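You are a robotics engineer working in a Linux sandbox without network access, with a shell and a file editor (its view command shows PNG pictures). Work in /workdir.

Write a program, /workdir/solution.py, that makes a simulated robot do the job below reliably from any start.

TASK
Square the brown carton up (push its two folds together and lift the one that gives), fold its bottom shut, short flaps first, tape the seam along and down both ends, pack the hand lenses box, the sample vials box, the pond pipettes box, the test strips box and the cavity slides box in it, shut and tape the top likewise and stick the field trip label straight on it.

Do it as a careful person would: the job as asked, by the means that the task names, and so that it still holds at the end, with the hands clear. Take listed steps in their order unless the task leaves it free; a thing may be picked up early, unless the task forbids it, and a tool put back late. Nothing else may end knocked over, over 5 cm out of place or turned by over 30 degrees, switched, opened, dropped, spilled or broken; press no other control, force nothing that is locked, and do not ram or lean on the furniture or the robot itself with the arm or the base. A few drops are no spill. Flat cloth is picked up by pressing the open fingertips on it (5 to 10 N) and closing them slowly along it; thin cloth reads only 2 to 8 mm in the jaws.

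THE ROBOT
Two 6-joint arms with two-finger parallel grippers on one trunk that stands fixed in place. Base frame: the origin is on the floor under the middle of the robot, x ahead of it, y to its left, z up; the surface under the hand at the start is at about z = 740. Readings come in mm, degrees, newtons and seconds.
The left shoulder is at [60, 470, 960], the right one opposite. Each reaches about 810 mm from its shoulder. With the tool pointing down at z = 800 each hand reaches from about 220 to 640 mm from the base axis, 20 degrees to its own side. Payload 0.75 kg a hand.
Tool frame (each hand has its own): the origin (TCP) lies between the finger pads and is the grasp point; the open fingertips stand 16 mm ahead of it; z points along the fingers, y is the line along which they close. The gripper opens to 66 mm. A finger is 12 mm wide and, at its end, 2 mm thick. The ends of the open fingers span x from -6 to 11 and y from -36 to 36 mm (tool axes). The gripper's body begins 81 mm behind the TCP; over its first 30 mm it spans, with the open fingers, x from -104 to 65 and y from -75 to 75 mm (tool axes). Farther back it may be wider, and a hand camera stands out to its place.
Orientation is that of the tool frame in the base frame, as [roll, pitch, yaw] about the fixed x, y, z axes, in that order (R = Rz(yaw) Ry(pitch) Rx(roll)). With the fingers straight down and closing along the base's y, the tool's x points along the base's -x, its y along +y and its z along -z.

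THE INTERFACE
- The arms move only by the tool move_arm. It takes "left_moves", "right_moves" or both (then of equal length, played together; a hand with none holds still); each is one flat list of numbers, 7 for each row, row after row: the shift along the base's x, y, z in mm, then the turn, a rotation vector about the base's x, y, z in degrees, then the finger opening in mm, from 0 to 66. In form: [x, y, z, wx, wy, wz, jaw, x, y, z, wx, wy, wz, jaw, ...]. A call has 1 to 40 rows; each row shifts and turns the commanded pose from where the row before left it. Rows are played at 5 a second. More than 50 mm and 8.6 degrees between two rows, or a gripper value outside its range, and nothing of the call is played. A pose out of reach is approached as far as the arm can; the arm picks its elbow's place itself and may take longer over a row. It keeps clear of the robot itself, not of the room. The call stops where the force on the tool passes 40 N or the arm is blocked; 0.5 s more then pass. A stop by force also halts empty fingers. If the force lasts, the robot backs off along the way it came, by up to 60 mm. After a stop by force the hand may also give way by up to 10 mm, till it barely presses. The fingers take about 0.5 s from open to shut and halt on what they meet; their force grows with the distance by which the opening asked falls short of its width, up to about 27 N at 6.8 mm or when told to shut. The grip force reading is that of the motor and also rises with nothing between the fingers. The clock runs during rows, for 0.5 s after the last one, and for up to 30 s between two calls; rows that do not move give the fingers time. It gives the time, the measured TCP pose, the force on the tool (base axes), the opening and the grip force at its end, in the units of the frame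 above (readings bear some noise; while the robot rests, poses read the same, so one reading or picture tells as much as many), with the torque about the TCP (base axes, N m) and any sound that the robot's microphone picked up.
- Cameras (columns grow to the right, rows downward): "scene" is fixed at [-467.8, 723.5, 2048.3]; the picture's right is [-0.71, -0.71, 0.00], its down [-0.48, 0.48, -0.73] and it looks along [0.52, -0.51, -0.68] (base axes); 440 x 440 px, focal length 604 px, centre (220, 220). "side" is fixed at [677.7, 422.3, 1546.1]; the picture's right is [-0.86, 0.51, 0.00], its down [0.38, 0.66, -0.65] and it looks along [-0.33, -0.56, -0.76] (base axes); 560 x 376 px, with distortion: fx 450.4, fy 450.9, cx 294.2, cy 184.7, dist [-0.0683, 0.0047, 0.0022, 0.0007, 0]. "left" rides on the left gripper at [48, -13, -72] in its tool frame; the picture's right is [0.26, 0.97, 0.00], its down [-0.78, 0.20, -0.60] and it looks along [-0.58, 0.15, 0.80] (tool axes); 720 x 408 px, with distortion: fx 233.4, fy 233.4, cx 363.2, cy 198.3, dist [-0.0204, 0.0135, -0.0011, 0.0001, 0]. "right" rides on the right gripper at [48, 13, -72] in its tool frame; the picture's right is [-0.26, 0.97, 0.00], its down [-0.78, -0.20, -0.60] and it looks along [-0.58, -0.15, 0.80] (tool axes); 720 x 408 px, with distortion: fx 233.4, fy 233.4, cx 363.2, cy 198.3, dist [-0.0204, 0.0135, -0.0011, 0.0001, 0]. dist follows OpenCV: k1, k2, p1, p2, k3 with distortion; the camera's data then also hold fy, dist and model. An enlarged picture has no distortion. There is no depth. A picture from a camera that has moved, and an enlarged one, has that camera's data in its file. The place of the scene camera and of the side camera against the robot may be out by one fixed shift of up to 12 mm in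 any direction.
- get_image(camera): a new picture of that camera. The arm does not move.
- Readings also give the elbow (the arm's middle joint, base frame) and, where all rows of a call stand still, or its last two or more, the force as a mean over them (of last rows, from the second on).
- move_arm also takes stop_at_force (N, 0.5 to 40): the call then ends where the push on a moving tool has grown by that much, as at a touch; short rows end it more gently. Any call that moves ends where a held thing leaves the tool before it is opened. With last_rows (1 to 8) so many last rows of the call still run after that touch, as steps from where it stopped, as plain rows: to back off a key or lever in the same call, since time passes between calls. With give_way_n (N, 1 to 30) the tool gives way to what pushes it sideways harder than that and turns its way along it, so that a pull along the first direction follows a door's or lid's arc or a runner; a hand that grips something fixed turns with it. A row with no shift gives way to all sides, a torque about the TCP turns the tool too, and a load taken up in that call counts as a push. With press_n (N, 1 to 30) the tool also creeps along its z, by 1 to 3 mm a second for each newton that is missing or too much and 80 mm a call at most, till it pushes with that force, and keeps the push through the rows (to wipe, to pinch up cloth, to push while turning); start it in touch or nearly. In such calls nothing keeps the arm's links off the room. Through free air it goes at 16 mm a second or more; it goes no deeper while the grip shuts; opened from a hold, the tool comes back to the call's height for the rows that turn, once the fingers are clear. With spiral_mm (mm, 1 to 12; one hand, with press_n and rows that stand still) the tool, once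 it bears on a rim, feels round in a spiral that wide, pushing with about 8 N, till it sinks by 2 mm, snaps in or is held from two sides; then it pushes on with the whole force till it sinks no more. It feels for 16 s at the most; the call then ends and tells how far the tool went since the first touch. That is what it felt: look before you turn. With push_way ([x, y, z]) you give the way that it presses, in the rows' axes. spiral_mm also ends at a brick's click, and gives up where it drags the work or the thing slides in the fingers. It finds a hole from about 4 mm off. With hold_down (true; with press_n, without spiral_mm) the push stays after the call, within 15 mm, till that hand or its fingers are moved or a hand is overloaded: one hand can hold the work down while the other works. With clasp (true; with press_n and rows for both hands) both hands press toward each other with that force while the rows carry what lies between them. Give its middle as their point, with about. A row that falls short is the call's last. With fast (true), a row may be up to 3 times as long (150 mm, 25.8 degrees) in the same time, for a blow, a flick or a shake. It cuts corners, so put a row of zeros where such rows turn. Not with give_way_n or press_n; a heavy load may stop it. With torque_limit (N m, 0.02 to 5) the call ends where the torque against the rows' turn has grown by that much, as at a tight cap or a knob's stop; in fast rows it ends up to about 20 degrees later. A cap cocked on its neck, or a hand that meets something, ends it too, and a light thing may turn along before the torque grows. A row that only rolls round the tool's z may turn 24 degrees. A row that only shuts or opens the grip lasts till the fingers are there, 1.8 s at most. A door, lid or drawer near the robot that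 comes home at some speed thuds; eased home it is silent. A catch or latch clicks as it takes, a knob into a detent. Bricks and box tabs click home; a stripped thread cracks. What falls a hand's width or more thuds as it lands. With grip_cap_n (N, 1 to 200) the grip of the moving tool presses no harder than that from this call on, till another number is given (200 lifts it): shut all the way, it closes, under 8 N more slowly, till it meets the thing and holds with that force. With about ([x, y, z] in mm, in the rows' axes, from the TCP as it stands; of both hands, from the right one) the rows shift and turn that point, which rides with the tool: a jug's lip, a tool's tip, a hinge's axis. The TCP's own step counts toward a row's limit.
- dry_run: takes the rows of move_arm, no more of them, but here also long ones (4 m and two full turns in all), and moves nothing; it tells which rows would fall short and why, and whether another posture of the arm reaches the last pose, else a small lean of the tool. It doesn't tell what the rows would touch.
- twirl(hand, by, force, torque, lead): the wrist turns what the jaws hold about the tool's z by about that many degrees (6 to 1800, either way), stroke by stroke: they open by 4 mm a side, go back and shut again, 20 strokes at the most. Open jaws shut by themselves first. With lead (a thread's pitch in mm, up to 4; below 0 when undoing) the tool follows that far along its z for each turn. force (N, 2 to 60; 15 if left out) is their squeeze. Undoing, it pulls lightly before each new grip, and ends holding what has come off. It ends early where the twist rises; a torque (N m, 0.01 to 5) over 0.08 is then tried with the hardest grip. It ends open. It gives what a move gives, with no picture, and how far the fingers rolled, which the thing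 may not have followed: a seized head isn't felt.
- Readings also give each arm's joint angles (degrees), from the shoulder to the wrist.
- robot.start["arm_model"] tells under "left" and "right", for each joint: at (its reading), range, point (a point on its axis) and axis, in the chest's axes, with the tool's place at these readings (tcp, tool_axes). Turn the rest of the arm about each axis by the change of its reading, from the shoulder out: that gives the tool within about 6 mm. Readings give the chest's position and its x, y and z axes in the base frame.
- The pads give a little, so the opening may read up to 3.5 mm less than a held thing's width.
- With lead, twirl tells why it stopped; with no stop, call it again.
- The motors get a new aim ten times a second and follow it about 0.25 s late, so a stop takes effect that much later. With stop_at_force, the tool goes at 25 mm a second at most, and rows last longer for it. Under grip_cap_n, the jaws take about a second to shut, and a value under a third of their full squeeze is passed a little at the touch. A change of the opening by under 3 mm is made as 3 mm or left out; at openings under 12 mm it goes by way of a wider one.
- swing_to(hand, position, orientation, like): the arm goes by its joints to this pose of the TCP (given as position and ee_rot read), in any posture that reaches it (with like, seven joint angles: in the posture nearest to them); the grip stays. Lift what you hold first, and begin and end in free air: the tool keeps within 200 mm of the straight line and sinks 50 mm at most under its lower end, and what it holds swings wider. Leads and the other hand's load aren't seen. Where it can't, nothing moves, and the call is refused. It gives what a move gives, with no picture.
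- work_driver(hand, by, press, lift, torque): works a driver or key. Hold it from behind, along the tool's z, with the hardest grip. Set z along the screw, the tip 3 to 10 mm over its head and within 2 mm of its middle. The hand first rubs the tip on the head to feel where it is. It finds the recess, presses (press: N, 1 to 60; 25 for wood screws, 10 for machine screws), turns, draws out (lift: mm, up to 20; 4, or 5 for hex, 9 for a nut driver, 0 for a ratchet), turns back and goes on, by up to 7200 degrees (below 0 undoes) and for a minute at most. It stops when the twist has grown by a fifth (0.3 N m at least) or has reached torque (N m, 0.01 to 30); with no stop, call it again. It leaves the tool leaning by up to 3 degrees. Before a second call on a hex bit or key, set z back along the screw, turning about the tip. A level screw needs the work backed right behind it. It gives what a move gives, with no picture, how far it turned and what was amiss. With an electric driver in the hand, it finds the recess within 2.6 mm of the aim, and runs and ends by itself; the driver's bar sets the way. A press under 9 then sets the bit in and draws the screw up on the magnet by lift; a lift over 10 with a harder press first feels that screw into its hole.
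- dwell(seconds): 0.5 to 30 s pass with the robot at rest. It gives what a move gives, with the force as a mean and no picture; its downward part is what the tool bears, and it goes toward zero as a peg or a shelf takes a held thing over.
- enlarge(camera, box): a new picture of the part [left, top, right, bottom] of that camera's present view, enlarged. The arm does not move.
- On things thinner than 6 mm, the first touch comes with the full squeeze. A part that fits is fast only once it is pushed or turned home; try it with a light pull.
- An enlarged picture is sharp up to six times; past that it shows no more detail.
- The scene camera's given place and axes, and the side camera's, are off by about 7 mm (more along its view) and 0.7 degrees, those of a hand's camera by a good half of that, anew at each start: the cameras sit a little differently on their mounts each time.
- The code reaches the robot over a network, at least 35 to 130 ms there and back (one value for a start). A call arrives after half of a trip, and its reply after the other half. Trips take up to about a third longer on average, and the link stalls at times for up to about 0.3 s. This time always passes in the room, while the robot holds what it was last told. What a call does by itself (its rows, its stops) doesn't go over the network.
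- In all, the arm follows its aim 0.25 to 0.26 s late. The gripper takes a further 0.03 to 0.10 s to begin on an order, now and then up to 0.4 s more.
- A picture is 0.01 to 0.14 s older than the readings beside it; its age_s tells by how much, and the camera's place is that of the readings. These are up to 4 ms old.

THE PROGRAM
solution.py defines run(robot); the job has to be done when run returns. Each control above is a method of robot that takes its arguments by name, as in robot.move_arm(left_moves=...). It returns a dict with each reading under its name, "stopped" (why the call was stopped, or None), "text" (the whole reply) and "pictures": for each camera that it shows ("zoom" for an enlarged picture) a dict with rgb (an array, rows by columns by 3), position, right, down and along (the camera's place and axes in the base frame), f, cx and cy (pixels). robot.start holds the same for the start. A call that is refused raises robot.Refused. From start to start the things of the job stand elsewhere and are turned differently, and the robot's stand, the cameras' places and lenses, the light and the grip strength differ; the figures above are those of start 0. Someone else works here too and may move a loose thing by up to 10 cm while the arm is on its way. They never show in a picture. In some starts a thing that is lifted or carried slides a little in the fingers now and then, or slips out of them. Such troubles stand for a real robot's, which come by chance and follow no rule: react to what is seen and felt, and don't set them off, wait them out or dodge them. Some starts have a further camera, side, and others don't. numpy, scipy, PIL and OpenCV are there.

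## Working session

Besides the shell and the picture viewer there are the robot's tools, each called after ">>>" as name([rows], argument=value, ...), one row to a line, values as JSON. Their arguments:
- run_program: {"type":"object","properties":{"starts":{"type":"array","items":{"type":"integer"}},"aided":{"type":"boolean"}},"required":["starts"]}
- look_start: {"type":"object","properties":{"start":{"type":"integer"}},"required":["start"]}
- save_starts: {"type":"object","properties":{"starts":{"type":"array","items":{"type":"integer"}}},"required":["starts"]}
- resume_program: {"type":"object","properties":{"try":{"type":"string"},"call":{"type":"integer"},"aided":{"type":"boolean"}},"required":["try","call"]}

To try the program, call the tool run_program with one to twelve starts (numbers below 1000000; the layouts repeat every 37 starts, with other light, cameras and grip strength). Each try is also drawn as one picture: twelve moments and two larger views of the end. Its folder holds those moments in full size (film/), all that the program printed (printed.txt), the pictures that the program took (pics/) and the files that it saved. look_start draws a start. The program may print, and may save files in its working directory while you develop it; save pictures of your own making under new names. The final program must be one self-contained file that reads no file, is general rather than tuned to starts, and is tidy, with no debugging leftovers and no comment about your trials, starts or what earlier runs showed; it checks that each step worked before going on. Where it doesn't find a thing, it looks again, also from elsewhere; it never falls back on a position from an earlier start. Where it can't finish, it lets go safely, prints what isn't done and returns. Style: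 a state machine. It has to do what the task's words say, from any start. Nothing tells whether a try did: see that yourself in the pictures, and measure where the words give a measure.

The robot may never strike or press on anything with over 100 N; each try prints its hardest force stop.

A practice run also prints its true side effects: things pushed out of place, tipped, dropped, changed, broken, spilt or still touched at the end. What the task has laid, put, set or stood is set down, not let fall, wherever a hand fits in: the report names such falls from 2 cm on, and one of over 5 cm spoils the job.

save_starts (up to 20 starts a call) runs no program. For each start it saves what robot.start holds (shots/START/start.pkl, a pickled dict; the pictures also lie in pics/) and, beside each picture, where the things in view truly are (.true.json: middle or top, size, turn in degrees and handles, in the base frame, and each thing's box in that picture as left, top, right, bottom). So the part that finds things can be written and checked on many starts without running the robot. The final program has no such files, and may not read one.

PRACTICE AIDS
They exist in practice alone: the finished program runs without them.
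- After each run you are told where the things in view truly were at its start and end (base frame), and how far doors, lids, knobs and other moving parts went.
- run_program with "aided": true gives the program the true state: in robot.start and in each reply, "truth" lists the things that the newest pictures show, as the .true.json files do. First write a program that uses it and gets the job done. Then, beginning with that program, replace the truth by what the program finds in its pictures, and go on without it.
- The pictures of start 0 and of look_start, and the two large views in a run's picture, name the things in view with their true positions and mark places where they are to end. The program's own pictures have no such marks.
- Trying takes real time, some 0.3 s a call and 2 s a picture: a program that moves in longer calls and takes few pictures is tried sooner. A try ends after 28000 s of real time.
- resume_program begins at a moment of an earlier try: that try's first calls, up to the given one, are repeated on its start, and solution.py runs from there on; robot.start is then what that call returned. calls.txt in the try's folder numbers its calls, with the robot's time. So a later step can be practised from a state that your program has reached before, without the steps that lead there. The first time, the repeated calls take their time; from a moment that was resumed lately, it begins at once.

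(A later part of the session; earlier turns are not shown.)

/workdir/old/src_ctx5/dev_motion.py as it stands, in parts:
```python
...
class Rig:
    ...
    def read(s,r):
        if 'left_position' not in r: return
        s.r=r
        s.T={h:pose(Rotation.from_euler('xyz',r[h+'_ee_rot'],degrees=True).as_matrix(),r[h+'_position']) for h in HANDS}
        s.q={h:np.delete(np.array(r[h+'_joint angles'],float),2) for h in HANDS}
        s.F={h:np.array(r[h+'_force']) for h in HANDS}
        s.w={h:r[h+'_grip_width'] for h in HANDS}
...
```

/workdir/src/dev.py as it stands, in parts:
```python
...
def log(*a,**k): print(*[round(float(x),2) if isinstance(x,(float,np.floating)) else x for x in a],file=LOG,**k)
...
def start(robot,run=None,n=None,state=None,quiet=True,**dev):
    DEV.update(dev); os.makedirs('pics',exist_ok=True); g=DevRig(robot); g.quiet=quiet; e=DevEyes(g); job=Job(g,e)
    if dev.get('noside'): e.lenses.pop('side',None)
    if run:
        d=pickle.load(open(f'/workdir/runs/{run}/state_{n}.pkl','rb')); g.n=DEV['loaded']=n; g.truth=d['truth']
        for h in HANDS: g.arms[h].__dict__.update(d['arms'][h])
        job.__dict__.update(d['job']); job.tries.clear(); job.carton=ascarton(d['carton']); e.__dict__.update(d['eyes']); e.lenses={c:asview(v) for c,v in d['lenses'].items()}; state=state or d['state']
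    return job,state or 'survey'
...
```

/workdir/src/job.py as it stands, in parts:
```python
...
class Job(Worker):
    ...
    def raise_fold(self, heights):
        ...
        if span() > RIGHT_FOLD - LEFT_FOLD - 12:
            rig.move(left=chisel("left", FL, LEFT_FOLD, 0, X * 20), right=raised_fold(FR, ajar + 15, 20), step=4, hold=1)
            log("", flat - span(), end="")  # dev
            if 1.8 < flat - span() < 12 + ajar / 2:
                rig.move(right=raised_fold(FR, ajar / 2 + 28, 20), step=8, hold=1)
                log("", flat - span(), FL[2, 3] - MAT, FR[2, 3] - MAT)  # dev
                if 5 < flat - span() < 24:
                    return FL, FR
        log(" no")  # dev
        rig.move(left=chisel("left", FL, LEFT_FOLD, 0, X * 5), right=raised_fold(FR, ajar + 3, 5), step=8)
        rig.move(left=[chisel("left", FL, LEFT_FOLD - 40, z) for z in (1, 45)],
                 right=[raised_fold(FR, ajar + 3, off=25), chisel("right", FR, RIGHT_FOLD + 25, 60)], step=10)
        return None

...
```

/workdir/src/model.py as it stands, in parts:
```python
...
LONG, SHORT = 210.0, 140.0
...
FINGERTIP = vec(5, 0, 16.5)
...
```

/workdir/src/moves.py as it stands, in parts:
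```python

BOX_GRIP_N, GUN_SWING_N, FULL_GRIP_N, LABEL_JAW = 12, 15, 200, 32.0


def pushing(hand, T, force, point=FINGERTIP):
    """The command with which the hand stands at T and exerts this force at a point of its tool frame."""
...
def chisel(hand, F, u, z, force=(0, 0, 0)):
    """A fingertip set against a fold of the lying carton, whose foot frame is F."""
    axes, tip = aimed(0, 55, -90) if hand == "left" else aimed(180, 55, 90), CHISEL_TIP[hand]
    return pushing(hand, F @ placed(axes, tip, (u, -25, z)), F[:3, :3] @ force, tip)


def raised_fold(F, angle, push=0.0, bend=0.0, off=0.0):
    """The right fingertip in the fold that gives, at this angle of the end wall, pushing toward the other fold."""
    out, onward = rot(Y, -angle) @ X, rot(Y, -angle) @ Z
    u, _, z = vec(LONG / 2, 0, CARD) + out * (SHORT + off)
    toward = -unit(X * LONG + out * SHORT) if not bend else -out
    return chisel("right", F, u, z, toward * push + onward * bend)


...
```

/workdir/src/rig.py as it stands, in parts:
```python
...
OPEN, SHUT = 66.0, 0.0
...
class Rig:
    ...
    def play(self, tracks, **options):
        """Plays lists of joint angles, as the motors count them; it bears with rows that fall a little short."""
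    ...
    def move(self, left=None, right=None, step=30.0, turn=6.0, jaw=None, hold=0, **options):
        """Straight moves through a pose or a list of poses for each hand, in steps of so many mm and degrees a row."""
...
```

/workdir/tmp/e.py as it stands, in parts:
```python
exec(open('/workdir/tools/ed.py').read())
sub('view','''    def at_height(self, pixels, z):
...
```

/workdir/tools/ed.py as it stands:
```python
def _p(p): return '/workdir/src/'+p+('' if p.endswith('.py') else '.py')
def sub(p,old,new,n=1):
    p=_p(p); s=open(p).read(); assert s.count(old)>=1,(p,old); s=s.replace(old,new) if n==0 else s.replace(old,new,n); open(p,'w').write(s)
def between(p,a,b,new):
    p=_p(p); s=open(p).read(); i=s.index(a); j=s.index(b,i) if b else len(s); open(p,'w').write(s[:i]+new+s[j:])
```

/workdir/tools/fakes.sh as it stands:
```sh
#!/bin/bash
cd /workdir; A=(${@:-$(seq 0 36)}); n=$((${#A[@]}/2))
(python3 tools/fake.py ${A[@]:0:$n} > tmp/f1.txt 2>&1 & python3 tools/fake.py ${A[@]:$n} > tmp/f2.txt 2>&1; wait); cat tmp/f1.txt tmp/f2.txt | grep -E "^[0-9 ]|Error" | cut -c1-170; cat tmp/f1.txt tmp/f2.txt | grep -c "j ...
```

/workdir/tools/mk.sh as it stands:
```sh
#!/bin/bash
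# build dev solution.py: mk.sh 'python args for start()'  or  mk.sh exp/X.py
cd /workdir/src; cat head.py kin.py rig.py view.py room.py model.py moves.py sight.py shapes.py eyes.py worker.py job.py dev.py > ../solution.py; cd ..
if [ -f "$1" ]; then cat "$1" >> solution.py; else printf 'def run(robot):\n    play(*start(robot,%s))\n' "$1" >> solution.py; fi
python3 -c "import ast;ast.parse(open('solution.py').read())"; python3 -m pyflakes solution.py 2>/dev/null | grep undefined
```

```bash
cd /workdir && python3 - <<'EOF'
exec(open('tools/ed.py').read())
sub('moves','''BOX_GRIP_N, GUN_SWING_N, FULL_GRIP_N, LABEL_JAW = 12, 15, 200, 32.0
''','''BOX_GRIP_N, GUN_SWING_N, FULL_GRIP_N, LABEL_JAW = 12, 15, 200, 32.0
LEFT_FOLD, RIGHT_FOLD = -LONG / 2, LONG / 2 + SHORT
CHISEL_TIP = {"left": FINGERTIP, "right": FINGERTIP - Y * OPEN / 2}
''')
sub('job','''        log(" no")  # dev
        rig.move(left=chisel("left", FL, LEFT_FOLD, 0, X * 5), right=raised_fold(FR, ajar + 3, 5), step=8)
''','''            rig.move(left=chisel("left", FL, LEFT_FOLD, 0, X * 5), right=raised_fold(FR, ajar + 3, 5), step=8)
        log(" no")  # dev
''')
sub('job','right=[raised_fold(FR, ajar + 3, off=25), chisel','right=[raised_fold(FR, ajar + 4, off=25), chisel')
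EOF
cat > exp/open2.py <<'EOF'
def run(robot):
    global FOLD_HEIGHTS
    job,state=start(robot,stop='stand_bottom_up',halt=8,peek=1)
    k=int(abs(robot.start['left_position'][0])*10)%2
    FOLD_HEIGHTS=[((3.5,1.5),(3.0,7.5),(3.5,4.5)),((3.5,7.5),(6.5,4.5),(3.5,4.5))][k]
    play(job,state)
EOF
tools/mk.sh exp/open2.py
```

```text
(no output)
```

>>> run_program(starts=[3709,92,3724,3730], aided=true)

```text
start 3709: the program ran to its end; ended at 217 s after 162 calls; force stops 0; side effects: none; picture: runs/155_start3709/film.png
truly, at the start (base frame, mm): brown carton middle [371.0, -153.0, 743.0], turned -73.0 degrees; hand lenses box middle [351.0, 74.0, 756.0], turned -146.0 degrees; brown carton inside top [333.0, -164.0, 815.0], turned -73.0 degrees; sample vials box middle [476.0, 155.0, 757.0], turned -154.0 degrees; pond pipettes box middle [451.0, 321.0, 754.0], turned -28.0 degrees; test strips box middle [287.0, 205.0, 753.0], turned -30.0 degrees; cavity slides box middle [600.0, 100.0, 751.0], turned 0.0 degrees; field trip label middle [548.0, -73.0, 815.0], turned -93.0 degrees; brown carton back wall middle [412.0, -287.0, 752.0], turned to 178.0 degrees (shut 90.0, open 0.0); brown carton back bottom flap middle [334.0, -310.0, 752.0], turned to 0.0 degrees (shut 90.0, open 0.0); brown carton left wall middle [361.0, -119.0, 750.0], turned to 2.0 degrees (shut 90.0, open 0.0); brown carton front bottom flap middle [293.0, -176.0, 743.0], turned to 0.0 degrees (shut 90.0, open 0.0); brown carton left bottom flap middle [287.0, -141.0, 750.0], turned to 0.0 degrees (shut 90.0, open 0.0); brown carton back top flap middle [490.0, -263.0, 752.0], turned to 0.0 degrees (shut 90.0, open 0.0); brown carton front top flap middle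 [449.0, -129.0, 743.0], turned to 0.0 degrees (shut 90.0, open 0.0); brown carton left top flap middle [435.0, -97.0, 750.0], turned to 0.0 degrees (shut 90.0, open 0.0)
truly, at the end (base frame, mm): brown carton middle [350.0, -118.0, 743.0], turned -94.0 degrees; hand lenses box middle [353.0, 272.0, 756.0], turned 146.0 degrees; brown carton inside top [310.0, -115.0, 815.0], turned -94.0 degrees; sample vials box middle [475.0, 195.0, 757.0], turned 147.0 degrees; pond pipettes box middle [451.0, 321.0, 754.0], turned -28.0 degrees; test strips box middle [287.0, 205.0, 753.0], turned -30.0 degrees; cavity slides box middle [277.0, 392.0, 751.0], turned 160.0 degrees; field trip label middle [548.0, -73.0, 815.0], turned -93.0 degrees; brown carton back wall middle [347.0, -152.0, 883.0], turned to 104.3 degrees (shut 90.0, open 0.0); brown carton left wall middle [356.0, -28.0, 814.0], turned to 75.7 degrees (shut 90.0, open 0.0); brown carton left bottom flap middle [279.0, -23.0, 814.0], turned to 0.0 degrees (shut 90.0, open 0.0); brown carton back bottom flap middle [266.0, -146.0, 883.0], turned to 0.0 degrees (shut 90.0, open 0.0); brown carton right wall middle [341.0, -242.0, 813.0], turned to 75.7 degrees (shut 90.0, open 0.0); brown carton back top flap middle [428.0, -158.0, 883.0], turned to 0.0 degrees (shut 90.0, open 0.0); brown carton right bottom flap middle [264.0, -236.0, 812.0], turned to 0.0 degrees (shut 90.0, open 0.0); brown carton left top flap middle [433.0, -34.0, 814.0], turned to 0.0 degrees (shut 90.0, open 0.0)
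truly, parts that move: brown carton back wall turns from 90 (shut) to 0 (open) degrees: 178 at the start, 45 to 178 on the way, 104.3 at the end; brown carton back bottom flap turns from 90 (shut) to 0 (open) degrees: 0 at the start, 0 to 0 on the way, 0 at the end; brown carton left wall turns from 90 (shut) to 0 (open) degrees: 2 at the start, 2 to 135 on the way, 75.7 at the end; brown carton front bottom flap turns from 90 (shut) to 0 (open) degrees: 0 at the start, 0 to 0.1 on the way, 0.1 at the end; brown carton left bottom flap turns from 90 (shut) to 0 (open) degrees: 0 at the start, 0 to 0 on the way, 0 at the end; brown carton back top flap turns from 90 (shut) to 0 (open) degrees: 0 at the start, 0 to 0 on the way, 0 at the end; brown carton front top flap turns from 90 (shut) to 0 (open) degrees: 0 at the start, 0 to 0 on the way, 0 at the end; brown carton left top flap turns from 90 (shut) to 0 (open) degrees: 0 at the start, 0 to 0 on the way, 0 at the end

start 92: the program ran to its end; ended at 238 s after 188 calls; force stops 0; side effects: none; picture: runs/155_start92/film.png
truly, at the start (base frame, mm): brown carton middle [393.0, -146.0, 743.0], turned -53.0 degrees; hand lenses box middle [337.0, 88.0, 756.0], turned -1.0 degrees; brown carton inside top [362.0, -170.0, 815.0], turned -53.0 degrees; sample vials box middle [476.0, 81.0, 757.0], turned 60.0 degrees; pond pipettes box middle [401.0, 225.0, 754.0], turned -112.0 degrees; test strips box middle [293.0, 188.0, 753.0], turned -129.0 degrees; cavity slides box middle [528.0, 201.0, 751.0], turned 95.0 degrees; field trip label middle [653.0, -80.0, 815.0], turned -111.0 degrees; brown carton left bottom flap middle [311.0, -165.0, 750.0], turned to 0.0 degrees (shut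 90.0, open 0.0); brown carton left wall middle [372.0, -118.0, 750.0], turned to 2.0 degrees (shut 90.0, open 0.0); brown carton front bottom flap middle [329.0, -195.0, 743.0], turned to 0.0 degrees (shut 90.0, open 0.0); brown carton left top flap middle [434.0, -71.0, 750.0], turned to 0.0 degrees (shut 90.0, open 0.0); brown carton front top flap middle [458.0, -97.0, 743.0], turned to 0.0 degrees (shut 90.0, open 0.0); brown carton back bottom flap middle [413.0, -307.0, 752.0], turned to 0.0 degrees (shut 90.0, open 0.0); brown carton back wall middle [478.0, -257.0, 752.0], turned to 178.0 degrees (shut 90.0, open 0.0); brown carton back top flap middle [543.0, -208.0, 752.0], turned to 0.0 degrees (shut 90.0, open 0.0)
truly, at the end (base frame, mm): brown carton middle [338.0, -127.0, 743.0], turned -98.0 degrees; hand lenses box middle [329.0, 310.0, 756.0], turned 149.0 degrees; brown carton inside top [298.0, -122.0, 815.0], turned -98.0 degrees; sample vials box middle [451.0, 350.0, 757.0], turned 162.0 degrees; pond pipettes box middle [401.0, 225.0, 754.0], turned -112.0 degrees; test strips box middle [287.0, 231.0, 753.0], turned 133.0 degrees; cavity slides box middle [528.0, 201.0, 751.0], turned 95.0 degrees; field trip label middle [653.0, -80.0, 815.0], turned -111.0 degrees; brown carton back wall middle [333.0, -160.0, 883.0], turned to 103.5 degrees (shut 90.0, open 0.0); brown carton left wall middle [350.0, -38.0, 814.0], turned to 76.5 degrees (shut 90.0, open 0.0); brown carton left bottom flap middle [273.0, -27.0, 814.0], turned to -0.1 degrees (shut 90.0, open 0.0); brown carton back bottom flap middle [253.0, -149.0, 884.0], turned to -0.6 degrees (shut 90.0, open 0.0); brown carton right wall middle [321.0, -249.0, 813.0], turned to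 76.5 degrees (shut 90.0, open 0.0); brown carton right bottom flap middle [244.0, -239.0, 813.0], turned to 0.3 degrees (shut 90.0, open 0.0); brown carton back top flap middle [414.0, -171.0, 883.0], turned to -0.4 degrees (shut 90.0, open 0.0); brown carton left top flap middle [427.0, -48.0, 814.0], turned to -0.8 degrees (shut 90.0, open 0.0)
truly, parts that move: brown carton left bottom flap turns from 90 (shut) to 0 (open) degrees: 0 at the start, -0.1 to 0 on the way, -0.1 at the end; brown carton left wall turns from 90 (shut) to 0 (open) degrees: 2 at the start, 2 to 135 on the way, 76.5 at the end; brown carton front bottom flap turns from 90 (shut) to 0 (open) degrees: 0 at the start, 0 to 0.6 on the way, 0.5 at the end; brown carton left top flap turns from 90 (shut) to 0 (open) degrees: 0 at the start, -0.8 to 0 on the way, -0.8 at the end; brown carton front top flap turns from 90 (shut) to 0 (open) degrees: 0 at the start, 0 to 1 on the way, 1 at the end; brown carton back bottom flap turns from 90 (shut) to 0 (open) degrees: 0 at the start, -0.7 to 0 on the way, -0.6 at the end; brown carton back wall turns from 90 (shut) to 0 (open) degrees: 178 at the start, 45 to 178 on the way, 103.5 at the end; brown carton back top flap turns from 90 (shut) to 0 (open) degrees: 0 at the start, -0.4 to 0 on the way, -0.4 at the end

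start 3724: the program ran to its end; ended at 256 s after 204 calls; force stops 0; side effects: none; picture: runs/155_start3724/film.png
truly, at the start (base frame, mm): brown carton middle [365.0, -126.0, 743.0], turned -98.0 degrees; hand lenses box middle [345.0, 168.0, 756.0], turned -35.0 degrees; brown carton inside top [325.0, -121.0, 815.0], turned -98.0 degrees; sample vials box middle [367.0, 62.0, 758.0], turned 82.0 degrees; pond pipettes box middle [400.0, 298.0, 754.0], turned 165.0 degrees; test strips box middle [228.0, 116.0, 753.0], turned -122.0 degrees; cavity slides box middle [550.0, 163.0, 751.0], turned 166.0 degrees; field trip label middle [555.0, -47.0, 815.0], turned -96.0 degrees; brown carton back wall middle [344.0, -265.0, 752.0], turned to 178.0 degrees (shut 90.0, open 0.0); brown carton back top flap middle [425.0, -277.0, 752.0], turned to 0.0 degrees (shut 90.0, open 0.0); brown carton left wall middle [370.0, -92.0, 750.0], turned to 2.0 degrees (shut 90.0, open 0.0); brown carton front top flap middle [445.0, -138.0, 743.0], turned to 0.0 degrees (shut 90.0, open 0.0); brown carton left top flap middle [446.0, -103.0, 750.0], turned to 0.0 degrees (shut 90.0, open 0.0); brown carton back bottom flap middle [264.0, -253.0, 752.0], turned to 0.0 degrees (shut 90.0, open 0.0); brown carton right wall middle [339.0, -300.0, 746.0], turned to 2.0 degrees (shut 90.0, open 0.0); brown carton front bottom flap middle [284.0, -114.0, 743.0], turned to 0.0 degrees (shut 90.0, open 0.0)
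truly, at the end (base frame, mm): brown carton middle [319.0, -107.0, 743.0], turned -95.0 degrees; hand lenses box middle [390.0, 198.0, 756.0], turned 142.0 degrees; brown carton inside top [279.0, -103.0, 815.0], turned -95.0 degrees; sample vials box middle [267.0, 395.0, 757.0], turned 161.0 degrees; pond pipettes box middle [400.0, 298.0, 754.0], turned 165.0 degrees; test strips box middle [271.0, 272.0, 753.0], turned 139.0 degrees; cavity slides box middle [550.0, 163.0, 751.0], turned 166.0 degrees; field trip label middle [555.0, -47.0, 815.0], turned -96.0 degrees; brown carton left wall middle [326.0, -19.0, 813.0], turned to 74.8 degrees (shut 90.0, open 0.0); brown carton back wall middle [316.0, -143.0, 882.0], turned to 105.2 degrees (shut 90.0, open 0.0); brown carton left bottom flap middle [249.0, -12.0, 813.0], turned to 0.2 degrees (shut 90.0, open 0.0); brown carton back bottom flap middle [235.0, -136.0, 882.0], turned to 0.4 degrees (shut 90.0, open 0.0); brown carton right wall middle [308.0, -231.0, 812.0], turned to 74.8 degrees (shut 90.0, open 0.0); brown carton back top flap middle [397.0, -150.0, 882.0], turned to 0.4 degrees (shut 90.0, open 0.0); brown carton right bottom flap middle [231.0, -225.0, 812.0], turned to 0.1 degrees (shut 90.0, open 0.0); brown carton left top flap middle [403.0, -25.0, 813.0], turned to 0.2 degrees (shut 90.0, open 0.0)
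truly, parts that move: brown carton back wall turns from 90 (shut) to 0 (open) degrees: 178 at the start, 45 to 178 on the way, 105.2 at the end; brown carton back top flap turns from 90 (shut) to 0 (open) degrees: 0 at the start, 0 to 0.4 on the way, 0.4 at the end; brown carton left wall turns from 90 (shut) to 0 (open) degrees: 2 at the start, 2 to 135 on the way, 74.8 at the end; brown carton front top flap turns from 90 (shut) to 0 (open) degrees: 0 at the start, 0 to 0 on the way, -0 at the end; brown carton left top flap turns from 90 (shut) to 0 (open) degrees: 0 at the start, 0 to 0.2 on the way, 0.2 at the end; brown carton back bottom flap turns from 90 (shut) to 0 (open) degrees: 0 at the start, 0 to 0.4 on the way, 0.4 at the end; brown carton right wall turns from 90 (shut) to 0 (open) degrees: 2 at the start, 2 to 135 on the way, 74.8 at the end; brown carton front bottom flap turns from 90 (shut) to 0 (open) degrees: 0 at the start, 0 to 0 on the way, 0 at the end
clear_site: a move fell short: stopped in row 6 (left hand): the held thing left the tool; the commanded pose is now the measured one

start 3730: the program ran to its end; ended at 248 s after 191 calls; force stops 0; side effects: none; picture: runs/155_start3730/film.png
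truly, at the start (base frame, mm): brown carton middle [357.0, -175.0, 743.0], turned -87.0 degrees; hand lenses box middle [272.0, 85.0, 756.0], turned -9.0 degrees; brown carton inside top [318.0, -177.0, 815.0], turned -87.0 degrees; sample vials box middle [627.0, 66.0, 757.0], turned 126.0 degrees; pond pipettes box middle [300.0, 239.0, 754.0], turned -38.0 degrees; test strips box middle [539.0, 254.0, 753.0], turned -17.0 degrees; cavity slides box middle [485.0, 101.0, 751.0], turned 116.0 degrees; field trip label middle [625.0, -70.0, 815.0], turned -111.0 degrees; brown carton back wall middle [365.0, -314.0, 752.0], turned to 178.0 degrees (shut 90.0, open 0.0); brown carton back bottom flap middle [284.0, -319.0, 752.0], turned to 0.0 degrees (shut 90.0, open 0.0); brown carton left wall middle [355.0, -140.0, 750.0], turned to 2.0 degrees (shut 90.0, open 0.0); brown carton front bottom flap middle [276.0, -179.0, 743.0], turned to 0.0 degrees (shut 90.0, open 0.0); brown carton back top flap middle [446.0, -310.0, 752.0], turned to 0.0 degrees (shut 90.0, open 0.0); brown carton left bottom flap middle [278.0, -144.0, 750.0], turned to 0.0 degrees (shut 90.0, open 0.0); brown carton front top flap middle [439.0, -170.0, 743.0], turned to 0.0 degrees (shut 90.0, open 0.0); brown carton left top flap middle [433.0, -135.0, 750.0], turned to 0.0 degrees (shut 90.0, open 0.0)
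truly, at the end (base frame, mm): brown carton middle [353.0, -110.0, 743.0], turned -94.0 degrees; hand lenses box middle [400.0, 278.0, 756.0], turned 151.0 degrees; brown carton inside top [313.0, -107.0, 815.0], turned -94.0 degrees; sample vials box middle [481.0, 360.0, 757.0], turned 45.0 degrees; pond pipettes box middle [300.0, 239.0, 754.0], turned -38.0 degrees; test strips box middle [539.0, 254.0, 753.0], turned -17.0 degrees; cavity slides box middle [278.0, 357.0, 751.0], turned 33.0 degrees; field trip label middle [625.0, -70.0, 815.0], turned -111.0 degrees; brown carton back wall middle [350.0, -143.0, 883.0], turned to 104.0 degrees (shut 90.0, open 0.0); brown carton left wall middle [359.0, -20.0, 814.0], turned to 76.0 degrees (shut 90.0, open 0.0); brown carton left bottom flap middle [282.0, -14.0, 814.0], turned to 0.0 degrees (shut 90.0, open 0.0); brown carton back bottom flap middle [269.0, -137.0, 883.0], turned to 0.0 degrees (shut 90.0, open 0.0); brown carton right wall middle [343.0, -233.0, 813.0], turned to 76.0 degrees (shut 90.0, open 0.0); brown carton back top flap middle [431.0, -150.0, 883.0], turned to 0.0 degrees (shut 90.0, open 0.0); brown carton left top flap middle [437.0, -26.0, 814.0], turned to 0.0 degrees (shut 90.0, open 0.0); brown carton right bottom flap middle [266.0, -227.0, 812.0], turned to -0.0 degrees (shut 90.0, open 0.0)
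truly, parts that move: brown carton back wall turns from 90 (shut) to 0 (open) degrees: 178 at the start, 45 to 178 on the way, 104 at the end; brown carton back bottom flap turns from 90 (shut) to 0 (open) degrees: 0 at the start, 0 to 0 on the way, 0 at the end; brown carton left wall turns from 90 (shut) to 0 (open) degrees: 2 at the start, 2 to 135 on the way, 76 at the end; brown carton front bottom flap turns from 90 (shut) to 0 (open) degrees: 0 at the start, 0 to 0 on the way, 0 at the end; brown carton back top flap turns from 90 (shut) to 0 (open) degrees: 0 at the start, 0 to 0 on the way, 0 at the end; brown carton left bottom flap turns from 90 (shut) to 0 (open) degrees: 0 at the start, 0 to 0 on the way, 0 at the end; brown carton front top flap turns from 90 (shut) to 0 (open) degrees: 0 at the start, 0 to 0 on the way, 0 at the end; brown carton left top flap turns from 90 (shut) to 0 (open) degrees: 0 at the start, 0 to 0 on the way, 0 at the end
clear_site: the cavity slides box is not in the jaws
```

```bash
cd /workdir; for s in 3709 92 3724 3730; do echo "### $s"; awk '/== open_carton/{f=1} f' runs/155_start$s/log.txt | grep "span\|TROUBLE\|stopped\|^   C\| no" | cut -c1-150; done
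```

```text
### 3709
   C #126 LRscsi 347 0.95 d0.8 ly [ 350.5 -191.6  -92.6    2. ] [0 0 0 0] | err [1.9 1.6 0.  0. ] [0 0 0 0] 
   span (3.5, 7.5) 348.29 333.91 no
   C #138 LRscsi 342 0.92 d0.8 ly [ 349.5 -196.5  -91.6    2.4] [0 0 0 0] | err [ 1.   2.2 -0.   0.4] [0 0 0 0] 
   C #144 LRscsi 312 0.86 d0.8 ly [ 350.2 -196.3  -91.7    2.4] [0 0 0 0] | err [ 1.7  2.4 -0.1  0.4] [0 0 0 0] 
   span (6.5, 4.5) 347.35 347.37 4.19 11.73 6.7 7.22
   C #162 LRscsi 404 0.80 d0.7 ly [ 348.4 -137.8  -94.1   76.7] [0 0 0 0] | err [-0.4 -0.6  0.5  1. ] [0 0 0 0] 
### 92
   C #127 LRscsi 369 0.94 d0.8 ly [ 348.5 -192.8  -92.7    2. ] [0 0 0 0] | err [ 0.4  1.5 -0.1  0. ] [0 0 0 0] 
   span (3.5, 1.5) 348.81 343.69 40.75 no
   C #141 LRscsi 126 0.33 d1.3 NONE | true [ 338.9 -254.1  -87.4    2. ] [0 0 0 0] res 77
   C #141 LRscsi 123 0.32 d1.2 NONE | true [ 338.9 -254.1  -87.4    2. ] [0 0 0 0] res 77
   C #146 scsiLRscsi 488 0.58 d0.8 ly [ 326.6 -192.   -98.6    2.3] [0 0 0 0] | err [0.8 1.3 0.1 0.3] [ 1 -1  0  0] 
   C #152 LRscsi 394 0.94 d0.8 ly [ 326.3 -192.4  -98.5    2.3] [0 0 0 0] | err [0.4 0.8 0.  0.3] [ 0 -1  0  0] 
   span (3.0, 7.5) 337.21 333.69 no
   C #164 LRscsi 407 0.92 d0.9 ly [ 323.8 -201.1  -96.7    2.7] [0 0 0 0] | err [-0.2  0.8  0.   0.7] [ 0 -1  0  0] 
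   C #170 LRscsi 382 0.93 d0.8 ly [ 323.8 -201.5  -96.9    2.7] [0 0 0 0] | err [-0.2  0.5 -0.1  0.7] [ 0 -1  0  0] 
   span (3.5, 4.5) 349.37 348.81 3.88 12.61 4.19 6.18
   C #188 LRscsi 423 0.88 d0.9 ly [ 334.3 -140.9  -97.    75.2] [0 0 0 0] | err [ 0.3  2.1  0.6 -1.3] [ 0 -1  0  0] 
### 3724
   C #156 LRscsi 351 0.96 d0.8 ly [ 342.4 -192.   -92.4    2. ] [0 0 0 0] | err [2.5 1.5 0.3 0. ] [0 0 0 0] 
   span (3.5, 1.5) 346.19 344.9 36.22 no
   C #170 LRscsi 155 0.45 d1.2 NONE | true [ 331.5 -224.9  -87.2    2. ] [0 0 0 0] res 51
   C #170 LRscsi 154 0.44 d1.3 NONE | true [ 331.5 -224.9  -87.2    2. ] [0 0 0 0] res 51
   C #175 scsiLRscsi 305 0.34 d0.9 NONE | true [ 314.6 -193.8  -94.     2. ] [0 0 0 0] 
   C #175 scsiLRscsi 402 0.52 d0.8 NONE | true [ 314.6 -193.8  -94.     2. ] [0 0 0 0] 
   C #180 scsiLRscsi 896 0.70 d0.5 ly [ 316.5 -192.7  -93.8    2.3] [0 0 0 0] | err [2.  1.2 0.1 0.3] [0 0 0 0] 
   C #186 LRscsi 342 0.94 d0.8 ly [ 315.8 -192.1  -93.8    2.3] [0 0 0 0] | err [1.1 1.7 0.2 0.3] [0 0 0 0] 
   span (3.0, 7.5) 346.79 346.72 3.5 12.37 4.22 8.64
   C #204 LRscsi 346 0.85 d0.8 ly [ 321.3 -132.7  -95.9   76.9] [0 0 0 0] | err [-0.6 -2.6  0.1  2.1] [0 0 0 0] 
### 3730
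   C #153 LRscsi 347 0.92 d0.8 ly [ 350.2 -194.   -90.3    2. ] [0 0 0 0] | err [ 1.   3.2 -0.3  0. ] [0 0 0 0] 
   span (3.5, 1.5) 346.37 346.39 0.52 no
   C #167 LRscsi 344 0.94 d1.1 ly [ 351.3 -192.1  -91.     2.1] [0 0 0 0] | err [ 0.9  2.7 -0.2  0.1] [0 0 0 0] 
   C #173 LRscsi 346 0.93 d0.8 ly [ 351.3 -192.3  -90.9    2.1] [0 0 0 0] | err [ 0.9  2.5 -0.2  0.1] [0 0 0 0] 
   span (3.0, 7.5) 346.53 346.52 4.23 12.37 1.99 8.84
   C #191 LRscsi 436 0.88 d0.8 ly [ 348.6 -128.1  -95.5   74.8] [0 0 0 0] | err [ 1.   4.1  0.1 -1.2] [0 0 0 0] 
```

```bash
cd /workdir && tools/fakes.sh 2>&1 | tail -3; tools/mk.sh "halt=14,peek=1"; tail -2 solution.py
```

```text
35 TROUBLE open_carton the fold does not give
36 TROUBLE open_carton the fold does not give
0
def run(robot):
    play(*start(robot,halt=14,peek=1))
```

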